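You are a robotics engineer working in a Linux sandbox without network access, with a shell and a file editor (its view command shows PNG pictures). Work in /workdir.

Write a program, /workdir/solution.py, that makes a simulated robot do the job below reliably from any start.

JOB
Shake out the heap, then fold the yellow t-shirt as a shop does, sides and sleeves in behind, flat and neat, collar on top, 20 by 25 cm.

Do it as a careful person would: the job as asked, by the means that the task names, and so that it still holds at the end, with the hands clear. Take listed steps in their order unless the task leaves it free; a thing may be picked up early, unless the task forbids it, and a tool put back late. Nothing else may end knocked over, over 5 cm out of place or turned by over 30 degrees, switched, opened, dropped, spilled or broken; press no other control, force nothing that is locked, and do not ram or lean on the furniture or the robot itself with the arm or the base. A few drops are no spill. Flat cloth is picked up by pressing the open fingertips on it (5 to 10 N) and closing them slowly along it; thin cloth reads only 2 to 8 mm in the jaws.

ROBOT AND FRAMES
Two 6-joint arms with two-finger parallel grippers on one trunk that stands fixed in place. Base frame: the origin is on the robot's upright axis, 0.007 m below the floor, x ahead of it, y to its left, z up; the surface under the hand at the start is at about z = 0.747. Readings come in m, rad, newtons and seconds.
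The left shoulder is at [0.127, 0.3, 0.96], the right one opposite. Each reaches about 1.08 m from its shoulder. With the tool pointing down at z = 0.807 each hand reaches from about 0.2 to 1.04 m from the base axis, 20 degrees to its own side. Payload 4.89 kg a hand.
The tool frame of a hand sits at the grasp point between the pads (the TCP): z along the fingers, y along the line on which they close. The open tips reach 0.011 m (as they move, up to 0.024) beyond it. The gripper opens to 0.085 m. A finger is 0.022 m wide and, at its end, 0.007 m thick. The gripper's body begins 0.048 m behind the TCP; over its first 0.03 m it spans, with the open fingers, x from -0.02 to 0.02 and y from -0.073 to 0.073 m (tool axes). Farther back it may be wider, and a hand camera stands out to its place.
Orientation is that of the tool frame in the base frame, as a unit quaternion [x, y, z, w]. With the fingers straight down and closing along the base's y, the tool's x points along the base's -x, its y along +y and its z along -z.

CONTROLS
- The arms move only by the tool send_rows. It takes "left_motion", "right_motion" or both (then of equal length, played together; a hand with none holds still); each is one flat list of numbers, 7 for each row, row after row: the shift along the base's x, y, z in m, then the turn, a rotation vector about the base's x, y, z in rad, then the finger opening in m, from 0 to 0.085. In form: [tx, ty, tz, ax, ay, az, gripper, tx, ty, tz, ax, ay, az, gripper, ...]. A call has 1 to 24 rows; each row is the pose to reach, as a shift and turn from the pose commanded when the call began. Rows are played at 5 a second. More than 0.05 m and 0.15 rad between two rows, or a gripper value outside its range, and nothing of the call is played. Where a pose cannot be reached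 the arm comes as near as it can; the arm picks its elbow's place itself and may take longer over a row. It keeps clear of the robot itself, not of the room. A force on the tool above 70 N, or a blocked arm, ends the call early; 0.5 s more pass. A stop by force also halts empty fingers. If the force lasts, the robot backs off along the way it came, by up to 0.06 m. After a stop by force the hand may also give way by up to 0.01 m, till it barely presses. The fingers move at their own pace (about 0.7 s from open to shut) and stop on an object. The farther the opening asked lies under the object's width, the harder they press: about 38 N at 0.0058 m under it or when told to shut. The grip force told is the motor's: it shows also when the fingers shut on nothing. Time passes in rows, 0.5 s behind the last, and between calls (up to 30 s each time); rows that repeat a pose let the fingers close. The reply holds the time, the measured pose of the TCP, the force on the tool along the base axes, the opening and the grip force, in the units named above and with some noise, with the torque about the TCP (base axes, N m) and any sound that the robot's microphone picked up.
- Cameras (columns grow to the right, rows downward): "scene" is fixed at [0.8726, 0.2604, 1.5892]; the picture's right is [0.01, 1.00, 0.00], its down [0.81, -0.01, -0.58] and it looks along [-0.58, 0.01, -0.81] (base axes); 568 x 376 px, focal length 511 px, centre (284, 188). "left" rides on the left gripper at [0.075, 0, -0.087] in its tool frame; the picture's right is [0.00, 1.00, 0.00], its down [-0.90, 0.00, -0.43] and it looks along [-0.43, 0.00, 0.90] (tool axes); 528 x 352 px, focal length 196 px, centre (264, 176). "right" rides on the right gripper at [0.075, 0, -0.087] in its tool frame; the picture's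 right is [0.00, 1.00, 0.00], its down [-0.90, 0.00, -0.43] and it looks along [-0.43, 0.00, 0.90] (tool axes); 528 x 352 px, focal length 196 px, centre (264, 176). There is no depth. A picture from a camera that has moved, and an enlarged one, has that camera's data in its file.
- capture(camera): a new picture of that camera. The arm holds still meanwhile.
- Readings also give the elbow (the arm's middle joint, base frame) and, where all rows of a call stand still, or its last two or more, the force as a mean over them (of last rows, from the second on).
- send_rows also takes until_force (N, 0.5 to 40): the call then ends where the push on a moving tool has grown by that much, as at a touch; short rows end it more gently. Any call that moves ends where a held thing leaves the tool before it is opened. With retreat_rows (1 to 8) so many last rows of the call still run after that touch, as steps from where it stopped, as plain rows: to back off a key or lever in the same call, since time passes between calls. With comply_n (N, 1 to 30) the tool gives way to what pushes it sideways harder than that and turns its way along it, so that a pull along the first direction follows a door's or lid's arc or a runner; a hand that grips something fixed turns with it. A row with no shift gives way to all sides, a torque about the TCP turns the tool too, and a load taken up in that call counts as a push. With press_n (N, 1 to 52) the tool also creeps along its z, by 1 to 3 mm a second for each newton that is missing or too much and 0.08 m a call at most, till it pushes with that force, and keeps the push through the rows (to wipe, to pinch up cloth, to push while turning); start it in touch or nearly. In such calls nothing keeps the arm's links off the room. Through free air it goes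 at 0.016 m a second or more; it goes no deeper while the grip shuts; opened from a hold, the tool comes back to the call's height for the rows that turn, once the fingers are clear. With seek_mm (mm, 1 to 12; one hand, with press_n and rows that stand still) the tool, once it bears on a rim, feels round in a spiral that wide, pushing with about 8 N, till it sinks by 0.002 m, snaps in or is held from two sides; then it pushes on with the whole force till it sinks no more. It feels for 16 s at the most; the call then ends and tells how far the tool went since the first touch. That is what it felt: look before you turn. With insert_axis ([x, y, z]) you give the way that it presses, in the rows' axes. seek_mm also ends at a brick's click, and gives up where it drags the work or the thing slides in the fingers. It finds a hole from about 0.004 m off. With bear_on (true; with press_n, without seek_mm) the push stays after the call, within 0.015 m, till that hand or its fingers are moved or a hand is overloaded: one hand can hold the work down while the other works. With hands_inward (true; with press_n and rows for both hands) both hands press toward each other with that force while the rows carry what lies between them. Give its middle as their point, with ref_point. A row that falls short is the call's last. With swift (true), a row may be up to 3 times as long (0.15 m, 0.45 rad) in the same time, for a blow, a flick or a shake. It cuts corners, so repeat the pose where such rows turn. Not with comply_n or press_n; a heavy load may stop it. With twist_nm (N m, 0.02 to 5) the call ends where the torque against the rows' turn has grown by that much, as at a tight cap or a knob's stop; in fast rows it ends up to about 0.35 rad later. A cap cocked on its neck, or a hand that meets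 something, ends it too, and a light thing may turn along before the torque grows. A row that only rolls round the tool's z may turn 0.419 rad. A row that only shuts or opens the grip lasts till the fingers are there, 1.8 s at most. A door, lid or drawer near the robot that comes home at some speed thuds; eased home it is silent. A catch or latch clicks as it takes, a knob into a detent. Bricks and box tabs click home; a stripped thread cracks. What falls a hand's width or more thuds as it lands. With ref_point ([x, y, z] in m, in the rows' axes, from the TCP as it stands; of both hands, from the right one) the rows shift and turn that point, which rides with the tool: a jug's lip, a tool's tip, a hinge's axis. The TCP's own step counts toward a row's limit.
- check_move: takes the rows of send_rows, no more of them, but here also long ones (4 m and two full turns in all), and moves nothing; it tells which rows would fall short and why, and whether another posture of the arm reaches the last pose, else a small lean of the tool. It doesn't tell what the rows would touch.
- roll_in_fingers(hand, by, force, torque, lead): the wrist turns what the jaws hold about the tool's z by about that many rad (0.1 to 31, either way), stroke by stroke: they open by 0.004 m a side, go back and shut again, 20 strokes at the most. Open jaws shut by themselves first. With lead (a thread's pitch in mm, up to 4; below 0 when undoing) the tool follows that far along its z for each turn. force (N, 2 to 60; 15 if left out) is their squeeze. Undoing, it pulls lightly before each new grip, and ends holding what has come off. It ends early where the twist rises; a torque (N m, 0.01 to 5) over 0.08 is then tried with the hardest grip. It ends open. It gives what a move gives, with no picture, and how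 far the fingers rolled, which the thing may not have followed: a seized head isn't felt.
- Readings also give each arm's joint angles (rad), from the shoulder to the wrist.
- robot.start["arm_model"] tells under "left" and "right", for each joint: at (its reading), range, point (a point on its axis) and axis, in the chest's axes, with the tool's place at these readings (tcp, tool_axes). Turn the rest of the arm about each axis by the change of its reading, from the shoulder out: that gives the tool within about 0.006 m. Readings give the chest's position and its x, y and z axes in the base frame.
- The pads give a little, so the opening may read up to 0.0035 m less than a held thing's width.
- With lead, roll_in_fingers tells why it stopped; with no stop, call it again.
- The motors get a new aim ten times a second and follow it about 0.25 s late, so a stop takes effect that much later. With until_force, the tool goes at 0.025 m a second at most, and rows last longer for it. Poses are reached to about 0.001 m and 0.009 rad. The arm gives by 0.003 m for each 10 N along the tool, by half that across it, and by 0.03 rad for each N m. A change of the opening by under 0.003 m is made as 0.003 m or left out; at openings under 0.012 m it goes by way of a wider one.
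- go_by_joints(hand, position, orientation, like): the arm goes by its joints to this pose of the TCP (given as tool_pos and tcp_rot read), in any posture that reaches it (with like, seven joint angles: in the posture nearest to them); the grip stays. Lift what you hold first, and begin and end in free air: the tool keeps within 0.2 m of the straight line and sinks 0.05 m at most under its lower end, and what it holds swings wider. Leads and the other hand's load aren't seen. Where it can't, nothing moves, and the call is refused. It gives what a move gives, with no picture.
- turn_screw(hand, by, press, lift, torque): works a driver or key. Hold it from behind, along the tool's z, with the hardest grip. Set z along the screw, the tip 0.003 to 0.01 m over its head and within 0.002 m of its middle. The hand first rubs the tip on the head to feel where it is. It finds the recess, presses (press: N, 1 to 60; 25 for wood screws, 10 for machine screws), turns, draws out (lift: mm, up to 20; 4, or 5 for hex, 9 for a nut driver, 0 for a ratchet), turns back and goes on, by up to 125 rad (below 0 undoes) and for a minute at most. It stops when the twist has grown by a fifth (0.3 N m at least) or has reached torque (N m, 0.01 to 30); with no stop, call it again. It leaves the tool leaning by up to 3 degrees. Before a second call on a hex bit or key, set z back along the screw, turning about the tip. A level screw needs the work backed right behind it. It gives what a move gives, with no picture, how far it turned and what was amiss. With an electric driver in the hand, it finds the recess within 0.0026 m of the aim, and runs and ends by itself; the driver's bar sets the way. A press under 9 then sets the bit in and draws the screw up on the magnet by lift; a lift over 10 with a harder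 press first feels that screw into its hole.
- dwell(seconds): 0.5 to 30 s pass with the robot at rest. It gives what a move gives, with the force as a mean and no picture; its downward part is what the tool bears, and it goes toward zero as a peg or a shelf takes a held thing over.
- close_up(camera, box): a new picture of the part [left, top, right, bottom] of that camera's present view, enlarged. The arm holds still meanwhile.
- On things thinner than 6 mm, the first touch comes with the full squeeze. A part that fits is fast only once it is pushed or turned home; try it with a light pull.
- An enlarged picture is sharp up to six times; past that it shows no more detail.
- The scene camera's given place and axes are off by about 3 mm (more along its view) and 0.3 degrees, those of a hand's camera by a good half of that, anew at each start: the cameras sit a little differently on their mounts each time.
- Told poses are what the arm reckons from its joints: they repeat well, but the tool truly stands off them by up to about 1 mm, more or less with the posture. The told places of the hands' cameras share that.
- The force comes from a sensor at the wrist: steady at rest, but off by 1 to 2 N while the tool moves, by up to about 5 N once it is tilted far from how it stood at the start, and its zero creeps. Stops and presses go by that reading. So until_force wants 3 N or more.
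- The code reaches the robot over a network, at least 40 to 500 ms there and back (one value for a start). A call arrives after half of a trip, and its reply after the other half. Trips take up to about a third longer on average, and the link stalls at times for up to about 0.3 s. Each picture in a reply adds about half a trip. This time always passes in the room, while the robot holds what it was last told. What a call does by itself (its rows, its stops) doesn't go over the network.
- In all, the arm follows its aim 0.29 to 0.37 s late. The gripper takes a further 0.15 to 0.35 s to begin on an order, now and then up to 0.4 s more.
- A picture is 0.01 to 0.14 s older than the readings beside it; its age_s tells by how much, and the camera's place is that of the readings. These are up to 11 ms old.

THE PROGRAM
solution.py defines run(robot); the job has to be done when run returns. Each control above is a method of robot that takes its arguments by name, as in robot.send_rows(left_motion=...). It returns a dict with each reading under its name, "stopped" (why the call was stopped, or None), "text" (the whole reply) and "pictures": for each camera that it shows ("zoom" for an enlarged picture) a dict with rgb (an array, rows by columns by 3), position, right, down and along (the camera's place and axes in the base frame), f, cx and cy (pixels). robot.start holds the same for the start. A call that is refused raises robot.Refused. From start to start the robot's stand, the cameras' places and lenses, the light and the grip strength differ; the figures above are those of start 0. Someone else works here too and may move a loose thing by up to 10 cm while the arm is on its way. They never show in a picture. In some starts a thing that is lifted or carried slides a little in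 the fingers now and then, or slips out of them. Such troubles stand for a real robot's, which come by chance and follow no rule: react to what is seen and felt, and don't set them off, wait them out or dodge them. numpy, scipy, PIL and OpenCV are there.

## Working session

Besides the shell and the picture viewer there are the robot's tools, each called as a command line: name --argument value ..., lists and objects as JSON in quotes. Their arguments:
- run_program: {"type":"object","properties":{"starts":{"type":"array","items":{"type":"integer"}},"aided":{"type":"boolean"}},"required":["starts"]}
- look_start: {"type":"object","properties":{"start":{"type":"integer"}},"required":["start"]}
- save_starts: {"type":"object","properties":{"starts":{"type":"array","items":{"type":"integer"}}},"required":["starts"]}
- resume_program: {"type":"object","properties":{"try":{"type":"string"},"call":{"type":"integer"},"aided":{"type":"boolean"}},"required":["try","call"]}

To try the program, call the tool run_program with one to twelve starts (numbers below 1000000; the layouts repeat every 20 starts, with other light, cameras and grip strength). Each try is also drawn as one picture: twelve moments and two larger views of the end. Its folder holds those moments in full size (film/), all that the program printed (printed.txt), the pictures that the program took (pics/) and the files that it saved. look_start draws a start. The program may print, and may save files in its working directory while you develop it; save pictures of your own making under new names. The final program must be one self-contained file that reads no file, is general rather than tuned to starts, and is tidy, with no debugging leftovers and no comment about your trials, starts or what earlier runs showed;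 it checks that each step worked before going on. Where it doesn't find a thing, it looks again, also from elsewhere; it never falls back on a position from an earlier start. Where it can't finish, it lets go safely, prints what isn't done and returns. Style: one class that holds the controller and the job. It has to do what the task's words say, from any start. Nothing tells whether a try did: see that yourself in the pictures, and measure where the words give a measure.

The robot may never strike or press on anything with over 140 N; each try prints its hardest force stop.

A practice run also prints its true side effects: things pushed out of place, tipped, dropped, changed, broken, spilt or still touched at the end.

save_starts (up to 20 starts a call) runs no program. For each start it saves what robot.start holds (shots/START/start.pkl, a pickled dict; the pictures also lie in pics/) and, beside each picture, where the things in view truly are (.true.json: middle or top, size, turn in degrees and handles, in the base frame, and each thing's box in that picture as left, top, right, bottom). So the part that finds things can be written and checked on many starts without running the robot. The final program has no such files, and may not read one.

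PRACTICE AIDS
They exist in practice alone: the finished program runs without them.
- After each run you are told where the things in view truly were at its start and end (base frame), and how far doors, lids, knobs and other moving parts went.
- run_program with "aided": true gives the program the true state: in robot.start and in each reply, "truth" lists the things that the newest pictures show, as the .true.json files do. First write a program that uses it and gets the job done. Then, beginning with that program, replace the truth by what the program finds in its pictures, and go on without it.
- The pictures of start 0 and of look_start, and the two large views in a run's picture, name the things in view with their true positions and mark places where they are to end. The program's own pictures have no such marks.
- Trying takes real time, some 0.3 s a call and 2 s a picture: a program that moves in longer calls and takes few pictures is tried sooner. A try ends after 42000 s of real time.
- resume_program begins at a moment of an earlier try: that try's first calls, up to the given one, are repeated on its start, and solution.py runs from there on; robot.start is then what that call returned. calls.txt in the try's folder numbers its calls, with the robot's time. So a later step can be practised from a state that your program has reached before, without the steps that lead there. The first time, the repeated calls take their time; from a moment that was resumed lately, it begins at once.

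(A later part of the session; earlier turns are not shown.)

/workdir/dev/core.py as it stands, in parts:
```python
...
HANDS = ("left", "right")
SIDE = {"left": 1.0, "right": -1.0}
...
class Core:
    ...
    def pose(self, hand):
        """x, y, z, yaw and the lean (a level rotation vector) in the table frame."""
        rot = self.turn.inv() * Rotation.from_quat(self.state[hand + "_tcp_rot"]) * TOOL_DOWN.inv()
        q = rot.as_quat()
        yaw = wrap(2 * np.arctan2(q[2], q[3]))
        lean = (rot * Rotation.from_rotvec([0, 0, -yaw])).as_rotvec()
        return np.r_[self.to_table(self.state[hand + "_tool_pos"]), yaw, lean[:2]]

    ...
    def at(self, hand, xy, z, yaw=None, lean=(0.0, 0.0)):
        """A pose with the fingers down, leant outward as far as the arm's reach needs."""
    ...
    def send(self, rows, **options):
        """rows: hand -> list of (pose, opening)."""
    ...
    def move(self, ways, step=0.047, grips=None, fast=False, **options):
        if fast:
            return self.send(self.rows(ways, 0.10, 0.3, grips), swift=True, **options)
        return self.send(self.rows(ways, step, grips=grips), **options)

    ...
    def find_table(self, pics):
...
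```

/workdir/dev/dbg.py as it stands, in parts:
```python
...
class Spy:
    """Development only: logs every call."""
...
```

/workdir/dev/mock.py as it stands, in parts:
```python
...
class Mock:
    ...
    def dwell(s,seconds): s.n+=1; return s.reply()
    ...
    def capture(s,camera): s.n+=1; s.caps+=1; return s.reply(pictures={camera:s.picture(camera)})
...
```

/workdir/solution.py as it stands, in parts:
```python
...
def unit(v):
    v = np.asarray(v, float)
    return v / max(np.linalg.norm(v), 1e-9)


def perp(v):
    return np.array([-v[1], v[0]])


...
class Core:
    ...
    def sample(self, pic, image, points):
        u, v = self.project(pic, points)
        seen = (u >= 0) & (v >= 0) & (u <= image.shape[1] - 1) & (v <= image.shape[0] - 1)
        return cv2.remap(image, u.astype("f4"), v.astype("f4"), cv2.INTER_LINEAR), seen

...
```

run_program --starts '[0,1,2,3,4,5,6,10,11,13,14,7]' --aided true

```text
start 0: the program ran to its end; ended at 96 s after 49 calls; force stops 0; side effects: none; picture: runs/005_start0/film.png
truly, at the start (base frame, m): yellow t-shirt middle [0.533, 0.166, 0.782], its own corners (two of the hem, then the upper outer ends) [[0.452, 0.164, 0.748], [0.526, 0.188, 0.748], [0.557, 0.069, 0.748], [0.467, 0.234, 0.75]], the middle of its top edge [0.628, 0.12, 0.748], 17% lying open; blue jeans middle [0.706, 0.759, 0.781], its own corners (two of the hem, then the upper outer ends) [[0.871, 0.826, 0.77], [0.725, 0.861, 0.773], [0.618, 0.852, 0.749], [0.679, 0.76, 0.753]], the middle of its top edge [0.62, 0.769, 0.748], 24% lying open
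truly, at the end (base frame, m): yellow t-shirt middle [0.499, 0.116, 0.752], its own corners (two of the hem, then the upper outer ends) [[0.56, 0.075, 0.748], [0.409, -0.17, 0.748], [0.73, 0.015, 0.757], [0.384, 0.367, 0.75]], the middle of its top edge [0.624, 0.266, 0.749], 68% lying open

start 1: the program ran to its end; ended at 94 s after 51 calls; force stops 0; side effects: none; picture: runs/005_start1/film.png
truly, at the start (base frame, m): yellow t-shirt middle [0.539, 0.138, 0.776], its own corners (two of the hem, then the upper outer ends) [[0.62, 0.14, 0.742], [0.546, 0.115, 0.742], [0.515, 0.234, 0.741], [0.605, 0.07, 0.743]], the middle of its top edge [0.444, 0.183, 0.742], 17% lying open
truly, at the end (base frame, m): yellow t-shirt middle [0.502, 0.053, 0.749], its own corners (two of the hem, then the upper outer ends) [[0.468, -0.13, 0.762], [0.594, 0.016, 0.756], [0.403, 0.331, 0.747], [0.7, -0.082, 0.748]], the middle of its top edge [0.632, 0.183, 0.744], 61% lying open

start 2: the program ran to its end; ended at 85 s after 46 calls; force stops 0; side effects: none; picture: runs/005_start2/film.png
truly, at the start (base frame, m): yellow t-shirt middle [0.679, -0.053, 0.774], its own corners (two of the hem, then the upper outer ends) [[0.758, -0.067, 0.741], [0.681, -0.076, 0.74], [0.674, 0.046, 0.74], [0.73, -0.133, 0.742]], the middle of its top edge [0.595, 0.011, 0.741], 17% lying open
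truly, at the end (base frame, m): yellow t-shirt middle [0.635, 0.041, 0.746], its own corners (two of the hem, then the upper outer ends) [[0.609, -0.219, 0.741], [0.69, -0.209, 0.749], [0.792, 0.167, 0.747], [0.779, 0.127, 0.742]], the middle of its top edge [0.593, 0.246, 0.775], 50% lying open

start 3: the program ran to its end; ended at 95 s after 48 calls; force stops 0; side effects: none; picture: runs/005_start3/film.png
truly, at the start (base frame, m): yellow t-shirt middle [0.628, 0.014, 0.776], its own corners (two of the hem, then the upper outer ends) [[0.578, 0.083, 0.747], [0.587, 0.001, 0.742], [0.62, -0.097, 0.742], [0.557, 0.078, 0.742]], the middle of its top edge [0.683, -0.017, 0.743], 17% lying open
truly, at the end (base frame, m): yellow t-shirt middle [0.487, 0.027, 0.76], its own corners (two of the hem, then the upper outer ends) [[0.49, 0.226, 0.753], [0.437, -0.003, 0.753], [0.464, -0.133, 0.776], [0.502, 0.233, 0.776]], the middle of its top edge [0.497, 0.055, 0.743], 24% lying open

start 4: the program ran to its end; ended at 90 s after 46 calls; force stops 0; side effects: none; picture: runs/005_start4/film.png
truly, at the start (base frame, m): yellow t-shirt middle [0.546, -0.26, 0.771], its own corners (two of the hem, then the upper outer ends) [[0.624, -0.28, 0.737], [0.546, -0.283, 0.737], [0.548, -0.16, 0.737], [0.591, -0.343, 0.738]], the middle of its top edge [0.466, -0.191, 0.737], 17% lying open
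truly, at the end (base frame, m): yellow t-shirt middle [0.532, -0.104, 0.742], its own corners (two of the hem, then the upper outer ends) [[0.429, -0.366, 0.74], [0.604, -0.329, 0.744], [0.695, 0.04, 0.746], [0.698, -0.083, 0.74]], the middle of its top edge [0.506, 0.12, 0.737], 55% lying open

start 5: the program ran to its end; ended at 101 s after 47 calls; force stops 0; side effects: none; picture: runs/005_start5/film.png
truly, at the start (base frame, m): yellow t-shirt middle [0.58, -0.225, 0.77], its own corners (two of the hem, then the upper outer ends) [[0.532, -0.226, 0.74], [0.526, -0.266, 0.74], [0.557, -0.331, 0.739], [0.515, -0.153, 0.74]], the middle of its top edge [0.643, -0.304, 0.74], 17% lying open
truly, at the end (base frame, m): yellow t-shirt middle [0.508, -0.106, 0.745], its own corners (two of the hem, then the upper outer ends) [[0.541, 0.157, 0.742], [0.668, -0.114, 0.753], [0.416, -0.294, 0.768], [0.711, -0.04, 0.745]], the middle of its top edge [0.54, -0.263, 0.74], 53% lying open

start 6: the program ran to its end; ended at 102 s after 46 calls; force stops 0; side effects: none; picture: runs/005_start6/film.png
truly, at the start (base frame, m): yellow t-shirt middle [0.59, -0.222, 0.783], its own corners (two of the hem, then the upper outer ends) [[0.592, -0.251, 0.748], [0.506, -0.221, 0.751], [0.548, -0.231, 0.767], [0.546, -0.316, 0.757]], the middle of its top edge [0.591, -0.14, 0.794], 17% lying open
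truly, at the end (base frame, m): yellow t-shirt middle [0.57, -0.093, 0.753], its own corners (two of the hem, then the upper outer ends) [[0.768, 0.033, 0.759], [0.517, 0.205, 0.759], [0.664, -0.104, 0.752], [0.68, -0.305, 0.758]], the middle of its top edge [0.448, -0.267, 0.748], 63% lying open

start 10: the program ran to its end; ended at 119 s after 51 calls; force stops 0; side effects: none; picture: runs/005_start10/film.png
truly, at the start (base frame, m): yellow t-shirt middle [0.554, -0.184, 0.783], its own corners (two of the hem, then the upper outer ends) [[0.475, -0.163, 0.747], [0.564, -0.167, 0.746], [0.604, -0.177, 0.746], [0.6, -0.112, 0.746]], the middle of its top edge [0.646, -0.205, 0.751], 16% lying open; blue jeans middle [0.858, 0.353, 0.779], its own corners (two of the hem, then the upper outer ends) [[1.034, 0.38, 0.769], [0.899, 0.448, 0.771], [0.793, 0.464, 0.747], [0.831, 0.36, 0.751]], the middle of its top edge [0.776, 0.382, 0.746], 24% lying open
truly, at the end (base frame, m): yellow t-shirt middle [0.48, -0.077, 0.753], its own corners (two of the hem, then the upper outer ends) [[0.622, -0.062, 0.747], [0.481, 0.217, 0.752], [0.692, -0.025, 0.75], [0.399, -0.31, 0.763]], the middle of its top edge [0.521, -0.244, 0.747], 52% lying open

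start 11: the program ran to its end; ended at 120 s after 48 calls; force stops 0; side effects: none; picture: runs/005_start11/film.png
truly, at the start (base frame, m): yellow t-shirt middle [0.464, 0.102, 0.772], its own corners (two of the hem, then the upper outer ends) [[0.383, 0.107, 0.738], [0.459, 0.125, 0.738], [0.479, 0.003, 0.737], [0.404, 0.175, 0.739]], the middle of its top edge [0.554, 0.048, 0.738], 17% lying open; blue jeans middle [0.687, 0.678, 0.771], its own corners (two of the hem, then the upper outer ends) [[0.857, 0.731, 0.76], [0.713, 0.779, 0.762], [0.606, 0.779, 0.739], [0.659, 0.681, 0.743]], the middle of its top edge [0.601, 0.695, 0.738], 24% lying open
truly, at the end (base frame, m): yellow t-shirt middle [0.428, 0.09, 0.745], its own corners (two of the hem, then the upper outer ends) [[0.492, 0.047, 0.738], [0.312, -0.179, 0.745], [0.639, -0.037, 0.752], [0.32, 0.336, 0.756]], the middle of its top edge [0.567, 0.224, 0.741], 68% lying open

start 13: the program ran to its end; ended at 95 s after 49 calls; force stops 0; side effects: none; picture: runs/005_start13/film.png
truly, at the start (base frame, m): yellow t-shirt middle [0.558, 0.23, 0.775], its own corners (two of the hem, then the upper outer ends) [[0.524, 0.297, 0.747], [0.523, 0.201, 0.742], [0.597, 0.125, 0.742], [0.48, 0.314, 0.742]], the middle of its top edge [0.547, 0.299, 0.742], 17% lying open
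truly, at the end (base frame, m): yellow t-shirt middle [0.501, 0.161, 0.749], its own corners (two of the hem, then the upper outer ends) [[0.7, 0.043, 0.742], [0.493, -0.13, 0.751], [0.615, 0.178, 0.768], [0.588, 0.339, 0.755]], the middle of its top edge [0.431, 0.338, 0.774], 54% lying open

start 14: the program ran to its end; ended at 106 s after 47 calls; force stops 0; side effects: none; picture: runs/005_start14/film.png
truly, at the start (base frame, m): yellow t-shirt middle [0.603, -0.017, 0.766], its own corners (two of the hem, then the upper outer ends) [[0.683, -0.028, 0.732], [0.606, -0.04, 0.732], [0.594, 0.083, 0.732], [0.657, -0.094, 0.733]], the middle of its top edge [0.516, 0.044, 0.732], 17% lying open
truly, at the end (base frame, m): yellow t-shirt middle [0.514, 0.081, 0.749], its own corners (two of the hem, then the upper outer ends) [[0.562, -0.125, 0.732], [0.545, -0.15, 0.733], [0.591, 0.234, 0.747], [0.596, 0.233, 0.738]], the middle of its top edge [0.542, 0.241, 0.735], 28% lying open

start 7: the program ran to its end; ended at 87 s after 48 calls; force stops 0; side effects: none; picture: runs/005_start7/film.png
truly, at the start (base frame, m): yellow t-shirt middle [0.533, 0.211, 0.781], its own corners (two of the hem, then the upper outer ends) [[0.453, 0.202, 0.747], [0.525, 0.233, 0.747], [0.566, 0.117, 0.747], [0.461, 0.273, 0.748]], the middle of its top edge [0.632, 0.174, 0.747], 17% lying open
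truly, at the end (base frame, m): yellow t-shirt middle [0.474, 0.161, 0.755], its own corners (two of the hem, then the upper outer ends) [[0.668, -0.006, 0.747], [0.465, -0.094, 0.777], [0.544, 0.221, 0.762], [0.59, 0.345, 0.761]], the middle of its top edge [0.361, 0.345, 0.752], 59% lying open
```

```bash
cd /workdir; cut -c1-210 runs/005_start0/log.txt | grep -v truth | head -75
cat > dev/mont.py <<'E'
import sys,glob,re
from PIL import Image
run,pat=sys.argv[1],sys.argv[2]; cols=int(sys.argv[3]) if len(sys.argv)>3 else 4; sc=float(sys.argv[4]) if len(sys.argv)>4 else 0.75
fs=sorted(sum([glob.glob(f'/workdir/runs/{r}/{p}') for r in run.split(',') for p in pat.split(',')],[]),key=lambda f:(int(re.search(r'start(\d+)',f).group(1)),f))
ims=[Image.open(f).convert('RGB') for f in fs]
ims=[(i.crop((60,40,620,430)).copy(),i.crop((0,404,400,430))) if i.size==(680,430) else (i,None) for i in ims]
out=[]
for i,t in ims:
    if t: i.paste(t,(0,364))
    out.append(i.resize((int(i.width*sc),int(i.height*sc)),Image.LANCZOS))
w=max(i.width for i in out); h=max(i.height for i in out)
M=Image.new('RGB',(w*cols,h*((len(out)+cols-1)//cols)))
for k,i in enumerate(out): M.paste(i,((k%cols)*w,(k//cols)*h))
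M.save('/workdir/dev/o.png'); print(len(out),M.size)
E
python3 dev/mont.py '005_*' '*diagl.png' 4 0.8
```

```text
variant radial True 0.04 2
#1 real 2 cpu 0.0 sim 2.8 send_rows {'left_motion': 6, 'right_motion': 6, 'swift': True} | l [0.3606, 0.1701, 1.3601] F[-0.6, -0.2, 0.2] o0.0851 g0.1 | r [0.361, -0.1699, 1.3601] F[0.1, -0.1, -0.1] o0.0851 g0.0
#2 real 3 cpu 0.0 sim None capture {'camera': 'left'}
      ! taken
#3 real 3 cpu 0.0 sim None capture {'camera': 'right'}
      ! taken
table [0.256, 0.2, 0.745] [0.0, 0.0, 0.074] 0.676 mid -0.112
#4 real 6 cpu 0.4 sim 5.7 send_rows {'right_motion': 4, 'swift': True} | r [0.4344, -0.1879, 1.0445] F[0.1, -0.4, 0.0] o0.0851 g0.0
#5 real 8 cpu 0.0 sim 7.4 send_rows {'left_motion': 5, 'swift': True} | l [0.4412, 0.2123, 0.8956] F[-0.9, -0.8, 0.6] o0.04 g0.0
#6 real 50 cpu 0.0 sim 9.5 send_rows {'left_motion': 3} | l [0.4395, 0.2113, 0.7896] F[0.1, -0.3, 0.6] o0.04 g0.3
#7 real 101 cpu 0.0 sim 11.1 send_rows {'left_motion': 1, 'until_force': 4.0} | l [0.4407, 0.2114, 0.7788] F[-1.3, 0.6, 3.1] o0.04 g0.6
      ! stopped in row 1 (left hand): the force on the tool changed by as much as was asked; the commanded pose now lies on the row's line, as far along as the tool got
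touch left [0.185, -0.002, 0.034, 1.02, -0.002, -0.005]
#8 real 339 cpu 0.0 sim 18.1 send_rows {'left_motion': 4, 'press_n': 7.0} | l [0.4407, 0.2119, 0.7777] F[0.3, 0.0, 7.0] o0.0035 g14.3
pinched {'left': (np.float64(0.0327), 0.0035)}
#9 real 383 cpu 0.0 sim 19.7 send_rows {'left_motion': 4, 'right_motion': 4} | l [0.4395, 0.2117, 0.9429] F[-0.7, -0.4, -0.1] o0.0035 g14.2 | r [0.4347, -0.1884, 1.045] F[0.7, 0.1, -0.6] o0.0851 g0.2
#10 real 455 cpu 0.0 sim 23.2 send_rows {'left_motion': 14} | l [0.6529, -0.0037, 1.4848] F[-0.2, -0.9, -1.9] o0.0032 g12.2
#11 real 514 cpu 0.0 sim 25.9 send_rows {'left_motion': 8, 'swift': True} | l [0.6527, -0.0036, 1.4844] F[-0.9, -0.8, -1.1] o0.0032 g13.0
#12 real 516 cpu 0.0 sim None capture {'camera': 'scene'}
      ! taken
#13 real 609 cpu 0.0 sim 30.9 send_rows {'left_motion': 21} | l [0.3838, 0.6295, 0.8251] F[-0.9, -0.2, -0.8] o0.0029 g11.4
#14 real 637 cpu 0.0 sim 32.4 send_rows {'right_motion': 4, 'swift': True} | r [0.3743, -0.0425, 1.305] F[0.8, -0.1, -0.9] o0.0851 g0.1
#15 real 639 cpu 0.0 sim None capture {'camera': 'right'}
      ! taken
length 0.432
#16 real 677 cpu 0.1 sim 34.5 send_rows {'right_motion': 6, 'swift': True} | r [0.4913, 0.229, 0.8946] F[0.0, 0.5, 1.1] o0.04 g0.1
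#17 real 698 cpu 0.0 sim 35.8 send_rows {'right_motion': 3} | r [0.4923, 0.2297, 0.7902] F[0.6, 0.1, 0.9] o0.0397 g0.2
#18 real 729 cpu 0.0 sim 37.5 send_rows {'right_motion': 1, 'until_force': 4.0} | r [0.492, 0.2292, 0.772] F[1.1, -0.3, 1.3] o0.04 g0.1
      ! stopped in row 1 (right hand): the force on the tool changed by as much as was asked; the commanded pose now lies on the row's line, as far along as the tool got
touch right [0.238, 0.012, 0.027, -0.08, 0.01, -0.005]
#19 real 871 cpu 0.0 sim 44.8 send_rows {'right_motion': 4, 'press_n': 7.0} | r [0.4922, 0.2303, 0.7733] F[0.3, 1.7, 6.9] o0.0045 g12.6
pinched {'right': (np.float64(0.0283), 0.0045)}
#20 real 904 cpu 0.0 sim 46.5 send_rows {'left_motion': 2} | l [0.3841, 0.6295, 0.825] F[-0.6, -0.2, 1.1] o0.0602 g0.2
#21 real 935 cpu 0.0 sim 48.4 send_rows {'right_motion': 5, 'left_motion': 5} | l [0.376, 0.6093, 1.0451] F[-0.2, -0.2, -0.3] o0.0851 g0.1 | r [0.4917, 0.2291, 0.9421] F[0.7, -0.6, -0.6] o0.0045 g12.2
#22 real 997 cpu 0.0 sim 51.6 send_rows {'right_motion': 12} | r [0.6344, 0.2353, 1.4843] F[-0.2, -0.4, -5.7] o0.0045 g11.9
#23 real 1045 cpu 0.0 sim 54.1 send_rows {'right_motion': 8, 'swift': True} | r [0.6339, 0.2349, 1.4842] F[0.3, -0.6, -5.9] o0.0045 g11.7
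#24 real 1047 cpu 0.0 sim None capture {'camera': 'scene'}
      ! taken
#25 real 1136 cpu 0.0 sim 58.5 send_rows {'right_motion': 18} | r [0.4471, -0.2075, 0.8253] F[0.5, 0.2, 0.4] o0.0038 g11.4
#26 real 1172 cpu 0.0 sim 60.0 send_rows {'left_motion': 4, 'swift': True} | l [0.3372, 0.4559, 1.3044] F[-0.9, 0.4, -0.6] o0.0851 g0.0
#27 real 1175 cpu 0.0 sim None capture {'camera': 'left'}
      ! taken
length 0.443
#28 real 1241 cpu 0.1 sim 62.2 send_rows {'left_motion': 6, 'swift': True} | l [0.5898, 0.195, 0.8952] F[-1.4, 0.1, 0.0] o0.0397 g0.0
#29 real 1278 cpu 0.0 sim 63.5 send_rows {'left_motion': 3} | l [0.5902, 0.1943, 0.7908] F[-0.7, -0.2, 0.7] o0.0397 g0.1
#30 real 1329 cpu 0.0 sim 65.3 send_rows {'left_motion': 1, 'until_force': 4.0} | l [0.5903, 0.1943, 0.7716] F[-1.0, 0.3, 2.4] o0.0397 g0.0
      ! stopped in row 1 (left hand): the force on the tool changed by as much as was asked; the commanded pose now lies on the row's line, as far along as the tool got
touch left [0.333, -0.03, 0.027, -0.174, 0.004, 0.001]
#31 real 1625 cpu 0.0 sim 72.4 send_rows {'left_motion': 4, 'press_n': 7.0} | l [0.5906, 0.1939, 0.7729] F[-2.1, 0.8, 7.5] o0.0035 g10.1
pinched {'left': (np.float64(0.0279), 0.0035)}
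#32 real 1729 cpu 0.0 sim 75.2 send_rows {'left_motion': 9, 'right_motion': 9} | l [0.5493, 0.2925, 1.1626] F[-0.2, -0.2, -0.2] o0.0035 g10.2 | r [0.5774, -0.0722, 1.1644] F[0.4, -0.4, -0.8] o0.0038 g11.5
#33 real 1769 cpu 0.0 sim 76.6 send_rows {'left_motion': 3, 'right_motion': 3} | l [0.5487, 0.3121, 1.1647] F[-0.7, -0.9, -0.4] o0.0035 g10.1 | r [0.5777, -0.0925, 1.1653] F[0.2, -0.1, -0.5] o0.0038 g11.2
stretch 0.405 0.366
#34 real 1805 cpu 0.0 sim 77.9 send_rows {'left_motion': 3, 'right_motion': 3} | l [0.5476, 0.3247, 1.1647] F[-0.1, -0.3, 0.4] o0.0035 g10.1 | r [0.5798, -0.1053, 1.1649] F[0.5, 0.4, -0.5] o0.0038 g11.6
stretch 0.43 0.327
#35 real 1838 cpu 0.0 sim 79.2 send_rows {'left_motion': 3, 'right_motion': 3} | l [0.547, 0.3368, 1.1653] F[-0.4, -0.8, -0.2] o0.0035 g10.3 | r [0.5798, -0.1173, 1.1656] F[0.4, 0.8, -0.9] o0.0038 g11.0
stretch 0.455 0.768
#36 real 1868 cpu 0.0 sim 80.5 send_rows {'left_motion': 3, 'right_motion': 3} | l [0.5444, 0.349, 1.1651] F[-0.7, -0.3, 0.3] o0.0035 g10.0 | r [0.582, -0.1292, 1.1651] F[0.7, 1.0, 0.0] o0.0038 g11.4
stretch 0.48 0.596
#37 real 1897 cpu 0.0 sim 81.8 send_rows {'left_motion': 3, 'right_motion': 3} | l [0.5448, 0.3627, 1.1647] F[-0.9, -1.3, -0.1] o0.0035 g10.7 | r [0.5816, -0.1428, 1.1647] F[0.9, 1.4, -0.4] o0.0038 g11.6
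stretch 0.505 1.28
#38 real 1927 cpu 0.0 sim 83.0 send_rows {'left_motion': 3, 'right_motion': 3} | l [0.5442, 0.3735, 1.1655] F[-0.3, -2.4, -1.2] o0.0035 g10.9 | r [0.5839, -0.1545, 1.1649] F[-0.1, 2.1, -1.0] o0.0038 g11.8
stretch 0.53 2.236
#39 real 1959 cpu 0.0 sim 84.3 send_rows {'left_motion': 3, 'right_motion': 3} | l [0.543, 0.3864, 1.1654] F[-0.4, -3.3, 0.0] o0.0038 g11.5 | r [0.5833, -0.1671, 1.1652] F[0.4, 3.1, -0.9] o0.0045 g11.7
stretch 0.555 3.162
#40 real 1983 cpu 0.0 sim 85.2 send_rows {'left_motion': 1, 'right_motion': 1} | l [0.543, 0.3776, 1.1639] F[-1.2, -1.3, -0.8] o0.0038 g10.6 | r [0.5835, -0.1574, 1.1642] F[0.7, 0.7, -0.5] o0.0038 g11.6
#41 real 2048 cpu 0.0 sim 87.5 send_rows {'left_motion': 8, 'right_motion': 8, 'swift': True} | l [0.5433, 0.3769, 1.1643] F[-0.4, -2.2, -0.2] o0.0038 g10.8 | r [0.5829, -0.1571, 1.1654] F[0.4, 1.6, -0.8] o0.00
#42 real 2051 cpu 0.0 sim None capture {'camera': 'scene'}
      ! taken
#43 real 2090 cpu 0.0 sim 89.3 send_rows {'left_motion': 5, 'right_motion': 5} | l [0.7629, 0.3932, 1.1058] F[-0.7, -1.9, 0.0] o0.0038 g10.8 | r [0.8023, -0.1407, 1.1051] F[-0.3, 1.6, -0.1] o0.0038 g11.6
#44 real 2165 cpu 0.0 sim 92.2 send_rows {'left_motion': 11, 'right_motion': 11} | l [0.3837, 0.3646, 0.7799] F[0.4, -1.5, 0.7] o0.0038 g10.8 | r [0.4243, -0.169, 0.7793] F[1.2, 1.6, 0.3] o0.0038 g11.8
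#45 real 2209 cpu 0.0 sim 93.9 send_rows {'left_motion': 2, 'right_motion': 2} | l [0.3843, 0.3652, 0.7794] F[-0.7, 0.0, 0.5] o0.0499 g0.1 | r [0.4244, -0.1695, 0.7795] F[1.3, 0.0, -0.4] o0.0506 g0.1
#46 real 2231 cpu 0.0 sim 95.8 send_rows {'left_motion': 6, 'right_motion': 6, 'swift': True} | l [0.3509, 0.2649, 1.3045] F[-0.9, -0.1, 0.6] o0.0851 g0.0 | r [0.3768, -0.0744, 1.3045] F[0.8, -0.4, -0.2] o0.085
#47 real 2232 cpu 0.0 sim None capture {'camera': 'left'}
      ! taken
12 (1792, 936)
```

View /workdir/dev/o.png

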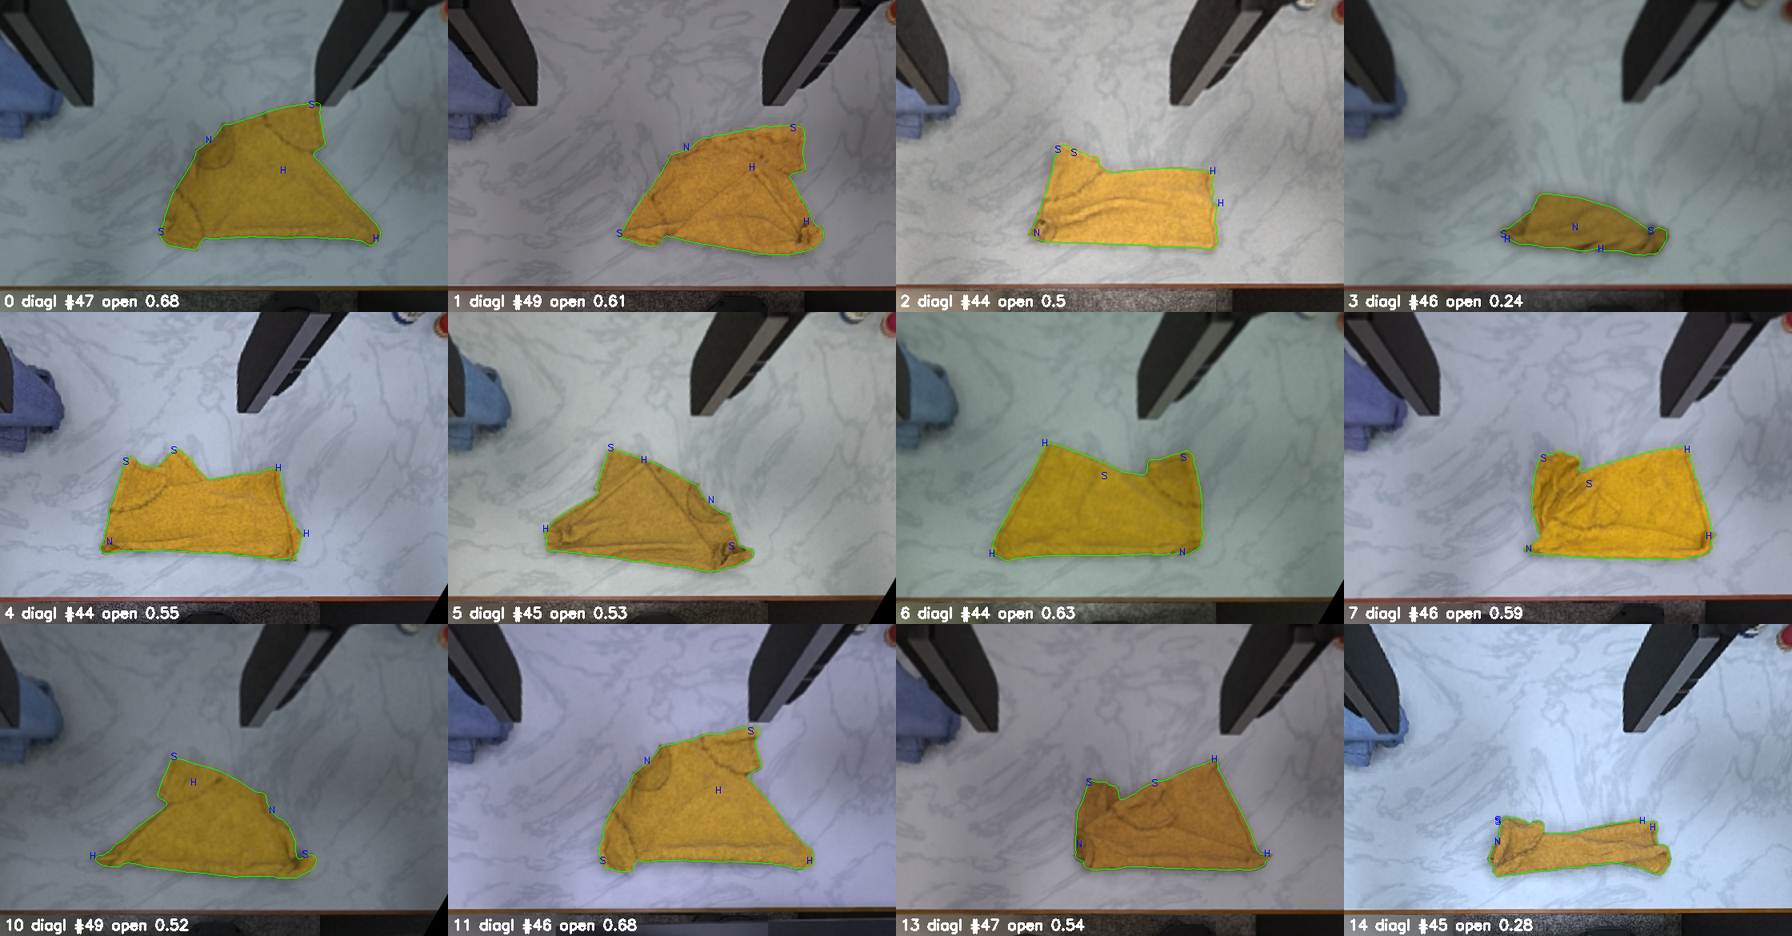

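```bash
cd /workdir; for s in 0 1 2 3 4 5 6 10 11 13 14 7; do echo "$s $(head -1 runs/005_start$s/log.txt) $(grep -E '^#' runs/005_start$s/log.txt | awk '{if($0~/press_n/) printf "%.1fs/%ds ", $7-p, $3-r; if($7!="None")p=$7; r=$3} END{print "total",r,p}') $(grep pinched runs/005_start$s/log.txt | grep -oE '[0-9]\.[0-9]+' | tr '\n' ' ') $(grep length runs/005_start$s/log.txt | tr '\n' ' ')"; done; grep -h '!' runs/005_start*/log.txt | grep -v taken | cut -c1-150 | sed 's/[0-9]//g' | sort | uniq -c; python3 dev/mont.py '005_*' '*lay1.png,*lay2.png' 6 0.55; cp dev/o.png dev/o2.png;  python3 dev/mont.py '005_start0,005_start1,005_start5,005_start6,005_start11,005_start13' 'pics/*zoom.png' 3 1
```

```text
0 variant radial True 0.04 2 7.0s/238s 7.3s/142s 7.1s/296s total 2233 95.8 0.0327 0.0035 0.0283 0.0045 0.0279 0.0035  length 0.432 length 0.443 
1 variant radial False 0.04 2 3.2s/134s 3.1s/91s 4.1s/198s total 2627 92.8 0.0254 0.0039 0.0232 0.0067 0.0228 0.0036  length 0.363 length 0.3 
2 variant radial True 0.06 2 2.8s/113s 2.9s/65s 6.7s/330s total 2158 84.1 0.0229 0.0044 0.0257 0.0048 0.0241 0.004  length 0.328 length 0.399 
3 variant radial False 0.06 2 4.9s/188s 4.4s/179s 5.0s/213s total 2868 93.3 0.0277 0.0084 0.0223 0.006 0.0231 0.0048  length 0.301 length 0.297 
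4 variant radial True 0.04 4 3.4s/120s 3.6s/83s 7.5s/295s total 2130 89.2 0.0211 0.0041 0.0205 0.0037 0.0196 0.0019  length 0.311 length 0.444 
5 variant radial False 0.04 4 3.7s/115s 7.9s/186s 7.7s/315s total 2749 100.0 0.0233 0.0041 0.0209 0.0052 0.0208 0.0041  length 0.332 length 0.399 
6 variant radial True 0.06 4 4.5s/141s 8.3s/195s 8.3s/341s total 2435 100.2 0.0296 0.0044 0.0292 0.0052 0.0282 0.0048  length 0.379 length 0.461 
10 variant radial False 0.06 4 3.7s/145s 8.7s/318s 9.5s/335s total 3206 117.5 0.0321 0.0085 0.0263 0.0065 0.0262 0.0043  length 0.191 length 0.352 
11 variant radial True 0.04 7 6.5s/207s 9.2s/195s 4.3s/154s total 2626 117.7 0.0208 0.0015 0.0182 0.0049 0.0178 0.0027  length 0.411 length 0.43 
13 variant radial False 0.04 7 3.5s/117s 5.4s/138s 8.7s/405s total 2523 94.8 0.0239 0.004 0.0219 0.002 0.0248 0.0068  length 0.409 length 0.354 
14 variant radial True 0.06 7 9.4s/341s 4.2s/177s 8.8s/382s total 3115 105.3 0.0149 0.0087 0.0162 0.0039 0.0164 0.0081  length 0.322 length 0.362 
7 variant radial False 0.06 7 3.5s/125s 4.9s/557s 4.3s/90s total 3281 87.0 0.0297 0.0076 0.0272 0.0036 0.029 0.0048  length 0.354 length 0.357 
     12       ! . times; it has an f, cx and cy of its own
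     24       ! stopped in row  (left hand): the force on the tool changed by as much as was asked; the commanded pose now lies on the row's line, as far alo
     12       ! stopped in row  (right hand): the force on the tool changed by as much as was asked; the commanded pose now lies on the row's line, as far al
24 (1848, 856)
6 (1584, 704)
```

View /workdir/dev/o2.png

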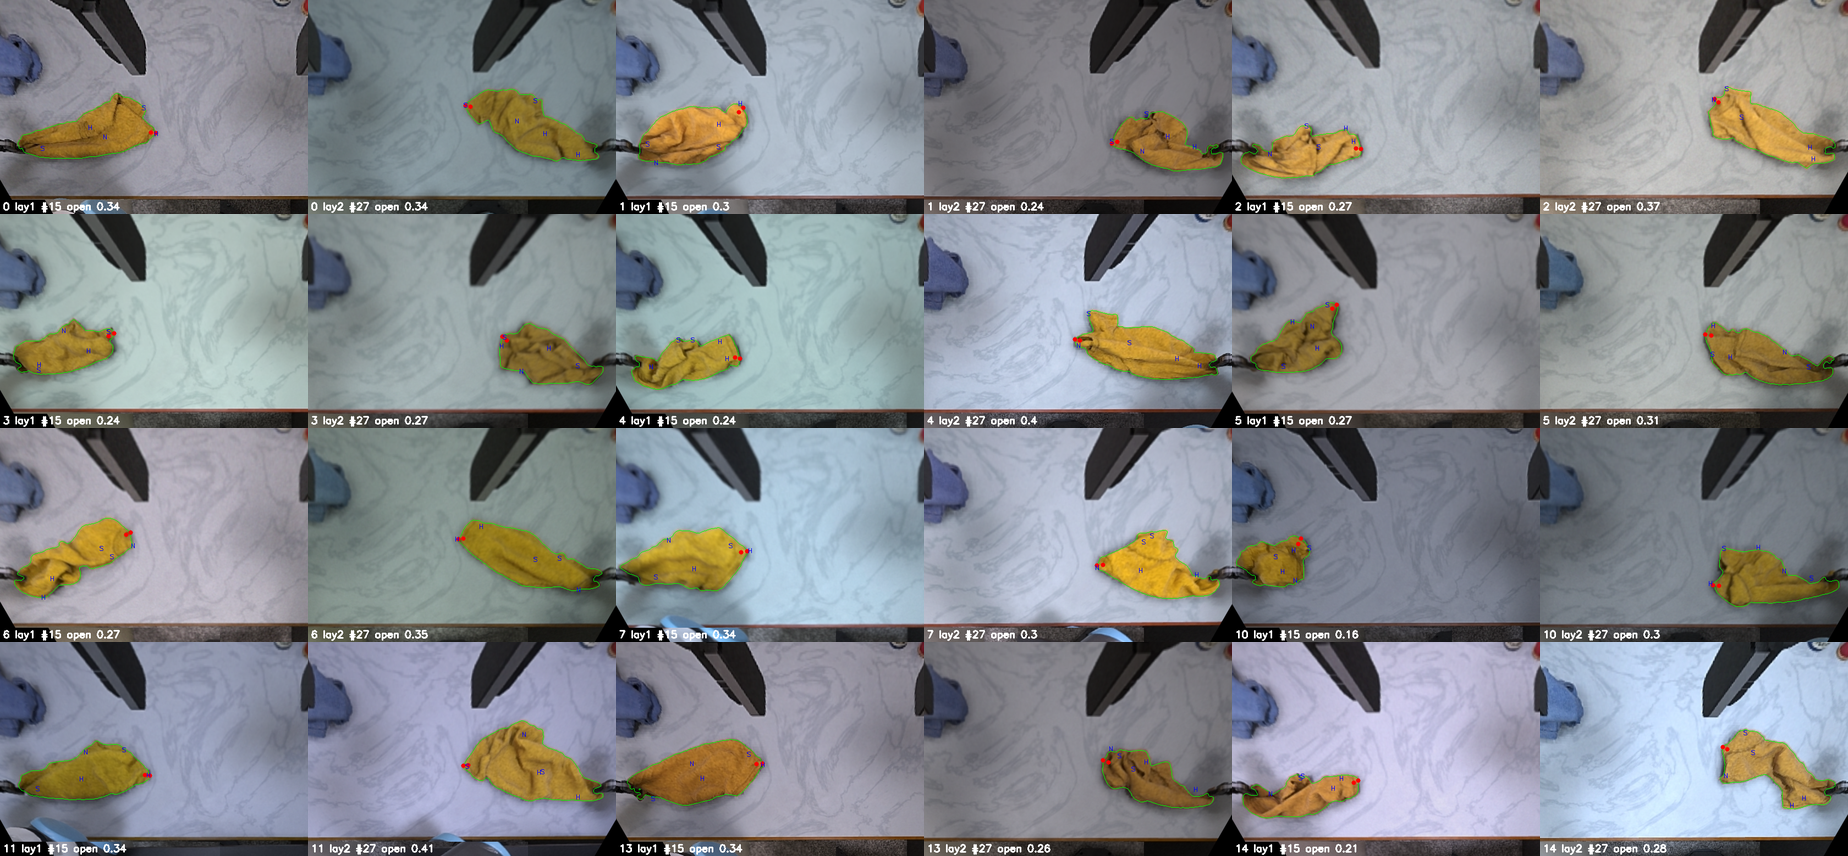

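View /workdir/dev/o.png

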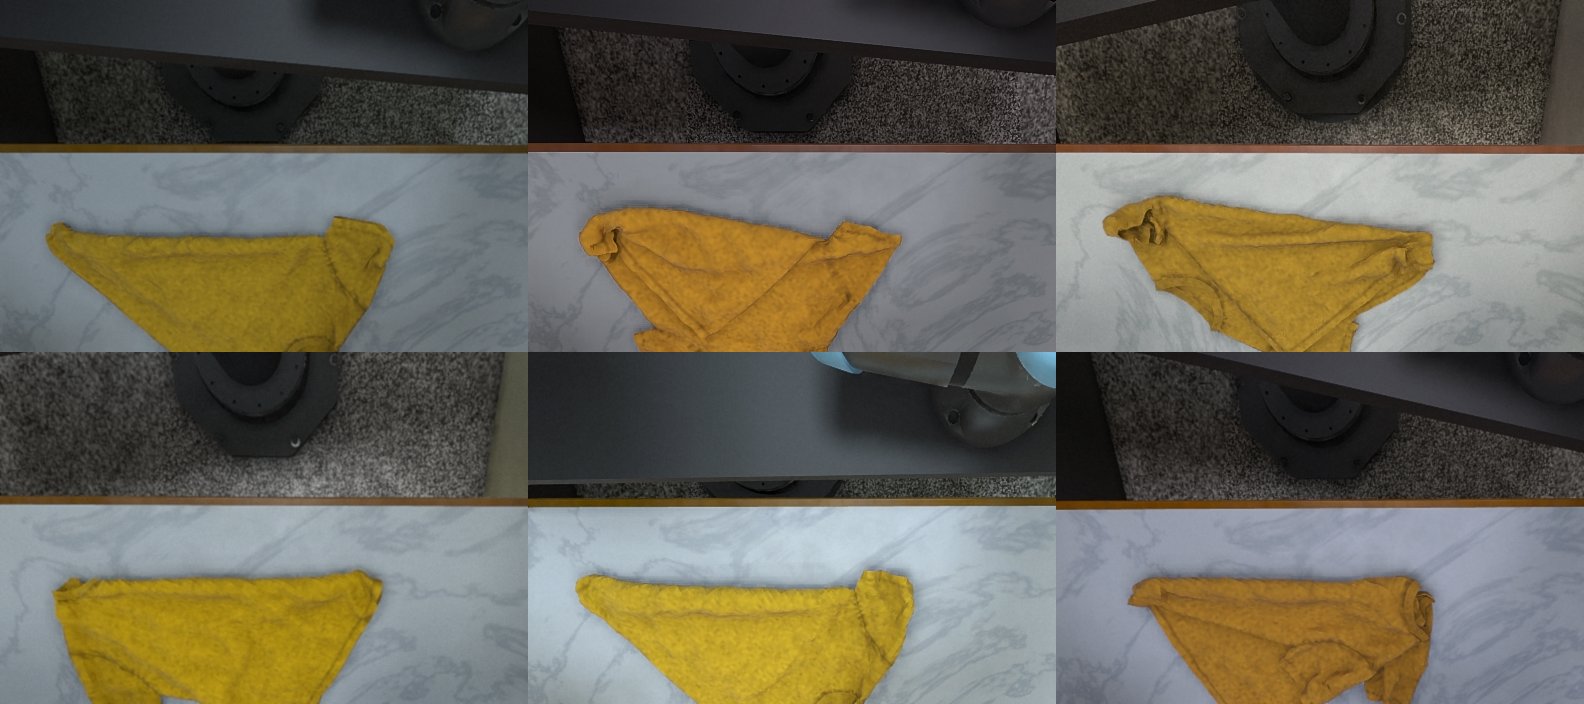

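```bash
cd /workdir; cat > dev/lib.py <<'E'
import pickle,sys,glob,re,numpy as np,cv2,importlib.util
from scipy.spatial.transform import Rotation as Rot
from PIL import Image
sys.path.insert(0,'/workdir/dev')
class R:
    start=pickle.load(open('/workdir/shots/0/start.pkl','rb'))
    class Refused(Exception): pass
    def note(s,*a): pass
def load(f,cls):
    d=pickle.load(open(f,'rb')); k=cls(R()); k.turn=Rot.from_rotvec(d['turn']); k.origin=d['origin'].copy(); return k,d
def sol(path='/workdir/solution.py'):
    spec=importlib.util.spec_from_file_location('sol',path); m=importlib.util.module_from_spec(spec); spec.loader.exec_module(m); return m
def grid(tiles,cols,name='/workdir/dev/o.png'):
    h=max(t.shape[0] for t in tiles); w=max(t.shape[1] for t in tiles); M=np.zeros((h*((len(tiles)+cols-1)//cols),w*cols,3),'u1')
    for k,t in enumerate(tiles): M[(k//cols)*h:(k//cols)*h+t.shape[0],(k%cols)*w:(k%cols)*w+t.shape[1]]=t
    Image.fromarray(M).save(name)
E
cat > dev/t_shape.py <<'E'
from lib import *; import core
T=[]
for n in (0,11):
    k,d=load(glob.glob(f'/workdir/runs/005_start{n}/*diagr.pkl')[0],core.Core); t=d['truth']
    P=np.array(t['own_corners']+[t['neck']]); z=P[:,2].min()+0.003
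    c=(P[2,:2]+P[3,:2])/2; u=core.unit(P[2,:2]-P[3,:2]); v=core.perp(u); v*=np.sign(v@(P[4,:2]-c)); o=P[4,:2]
    print([(round((p[:2]-o)@u,3),round((p[:2]-o)@v,3)) for p in P],t['top_z']-z)
    A,B=np.meshgrid(np.arange(-.35,.35,.001),np.arange(.05,-.5,-.001))
    X=np.dstack([o+A[...,None]*u+B[...,None]*v,np.full(A.shape,z)])
    im,_=k.sample(d['pic'],d['pic']['rgb'],X); im=np.clip(im*1.4,0,255).astype('u1')
    for g in range(0,700,50): im[:,g]=im[:,g]//2+(0,0,120 if g!=350 else 0)
    for g in range(0,550,50): im[g]=im[g]//2+(0,0,120 if g!=50 else 0)
    T.append(im)
grid(T,2)
E
cd dev; python3 t_shape.py | sed 's/np.float64//g'; cp o.png o2.png; cd ..; python3 dev/mont.py '005_start0,005_start4,005_start11,005_start14' 'pics/0[1-9]*scene.png' 6 0.5; cat runs/005_start*/log.txt | grep stretch | awk '{printf "%s:%s ", $2,$3; if($3>2.5) print ""}'
```

```text
[((0.091), (-0.18)), ((0.16), (-0.459)), ((0.253), (-0.1)), ((-0.24), (-0.1)), ((0.0), (0.0))] 0.02200000000000002
[((0.086), (-0.172)), ((0.141), (-0.456)), ((0.245), (-0.115)), ((-0.246), (-0.115)), ((0.0), (0.0))] 0.027000000000000024
12 (1704, 376)
0.405:0.366 0.43:0.327 0.455:0.768 0.48:0.596 0.505:1.28 0.53:2.236 0.555:3.162 
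0.259:-0.03 0.284:0.085 0.309:0.227 0.334:0.177 0.359:0.242 0.384:0.657 0.409:0.338 0.434:0.615 0.459:1.317 0.309:0.427 0.334:0.526 0.359:0.539 0.384:0.648 0.409:0.879 0.434:0.818 0.459:1.38 0.484:1.29 0.509:3.46 
0.393:0.645 0.418:0.247 0.443:0.4 0.468:0.391 0.493:1.397 0.518:3.193 
0.312:0.952 0.337:0.832 0.362:0.783 0.387:0.9 0.412:0.992 0.437:2.478 0.462:5.796 
0.324:0.106 0.349:0.206 0.374:0.501 0.399:2.099 0.424:6.562 
0.361:0.85 0.386:0.88 0.411:1.941 0.436:6.325 
0.256:0.483 0.281:0.409 0.306:0.936 0.331:1.011 0.356:1.953 0.381:2.567 
0.406:0.412 0.431:0.51 0.456:0.971 0.481:2.51 
0.357:0.287 0.382:0.24 0.407:0.634 0.432:1.153 0.457:2.505 
0.424:0.658 0.449:1.365 0.474:2.266 0.499:5.322 
0.316:0.947 0.341:0.42 0.366:0.092 0.391:0.707 0.416:2.205 0.441:5.518 
```

View /workdir/dev/o2.png

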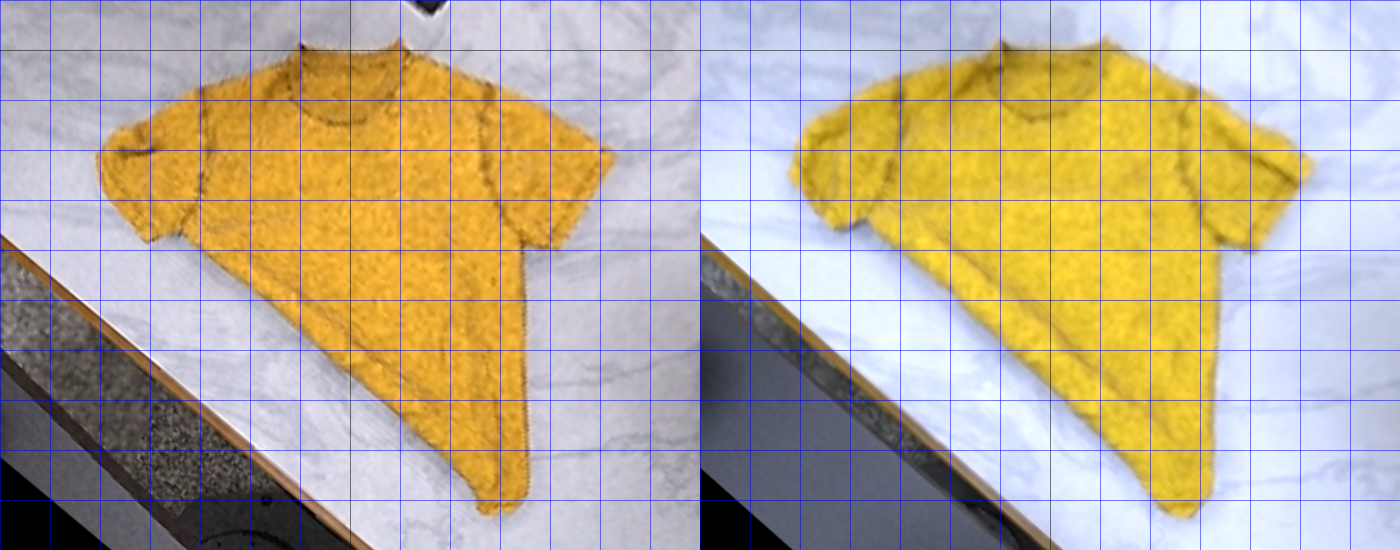

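View /workdir/dev/o.png

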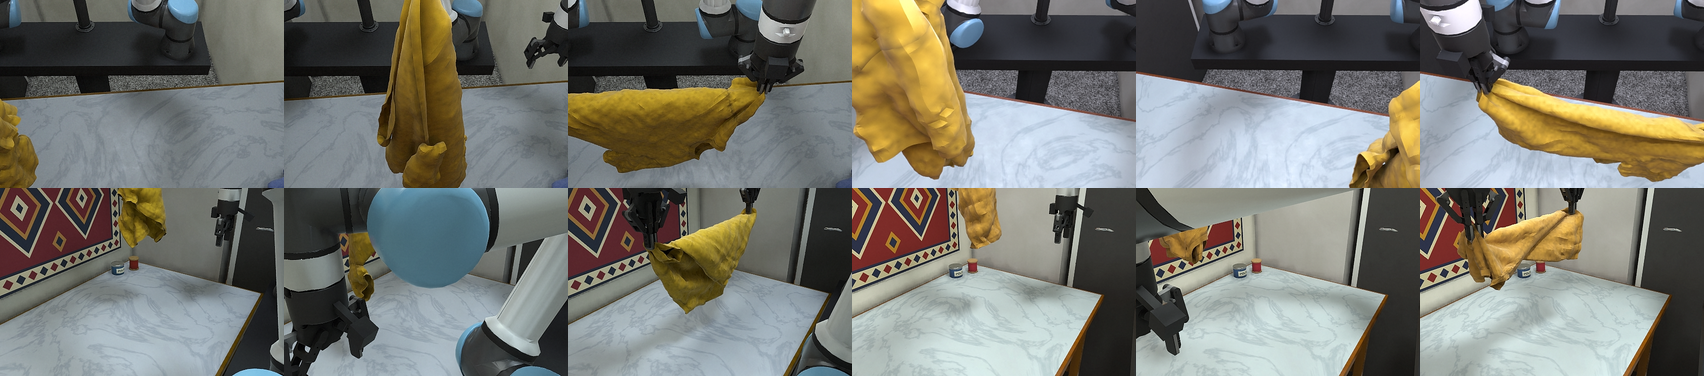

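```bash
cd /workdir; cat > dev/e4.py <<'E'

class Job(Core):
    def go(self):
        self.robot.note("t0", time.time())
        self.move({h: [self.at(h, (0.36, 0.17 * SIDE[h]), 0.615, 0.0)] for h in HANDS}, fast=True)
        self.find_table([self.capture(h) for h in HANDS])
        xy = {"left": (0.25, 0.27), "right": (0.25, -0.27)}
        self.move({h: [self.at(h, xy[h], 0.2, 0.0), self.at(h, xy[h], 0.06, 0.0)] for h in HANDS}, grips={h: 0.035 for h in HANDS})
        z = {}
        for h in HANDS:
            self.move({h: [self.at(h, xy[h], -0.01)]}, until_force=4.0); self.state = self.robot.dwell(seconds=0.5); z[h] = self.pose(h)[2]
            self.robot.note("touch", h, self.pose(h))
        for drift, widths in ((0.0, [.035, .035, .023, .012, 0, 0]), (0.0004, [.035, .035, .023, .012, 0, 0]), (0.0012, [.035, .035, .023, .012, 0, 0]), (0.0, [.035, .035, .017, 0]), (0.0, [.035, 0])):
            self.move({h: [self.at(h, xy[h], 0.06)] for h in HANDS}, grips={h: 0.035 for h in HANDS})
            self.move({h: [self.at(h, xy[h], z[h] + 0.006)] for h in HANDS})
            try:
                self.send({h: [(self.pose(h) + [drift * (k + 1), 0, 0, 0, 0, 0], w) for k, w in enumerate(widths)] for h in HANDS}, press_n=7.0)
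            except self.robot.Refused as e: self.robot.note("refused", e)
            self.robot.note("drift", drift, len(widths), self.pose("left")[2], self.pose("right")[2])
        self.move({h: [self.at(h, xy[h], 0.25), self.at(h, (0.4, 0.15 * SIDE[h]), 0.25, -1.57 * SIDE[h])] for h in HANDS})
        for d in (0.09, 0.08, 0.07, 0.06):
            self.move({h: [self.at(h, (0.4, d * SIDE[h]), 0.25)] for h in HANDS}); self.robot.note(d, self.pose("left"), self.pose("right"))
        self.capture("scene"); self.capture("left")
        self.robot.note("t1", time.time())
def run(robot):
    Job(Spy(robot)).go()
E
cat dev/core.py dev/dbg.py dev/e4.py > solution.py; python3 dev/mock.py 3 | cut -c1-200
```

```text
3 sim 35.0 calls 30 {'wall': 0.126, 'arms': 0.12, 'stretch': 0.767} [(27, 'arms', 0.14), (28, 'arms', 0.12)]
```

run_program --starts '[3]'

```text
start 3: the program ran to its end; ended at 51 s after 30 calls; force stops 0; side effects: none; picture: runs/006_start3/film.png
truly, at the start (base frame, m): yellow t-shirt middle [0.628, 0.014, 0.776], its own corners (two of the hem, then the upper outer ends) [[0.578, 0.083, 0.747], [0.587, 0.001, 0.742], [0.62, -0.097, 0.742], [0.557, 0.078, 0.742]], the middle of its top edge [0.683, -0.017, 0.743], 17% lying open
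truly, at the end (base frame, m): yellow t-shirt middle [0.628, 0.014, 0.776], its own corners (two of the hem, then the upper outer ends) [[0.578, 0.083, 0.747], [0.587, 0.001, 0.742], [0.62, -0.097, 0.742], [0.557, 0.078, 0.742]], the middle of its top edge [0.683, -0.017, 0.743], 17% lying open
```

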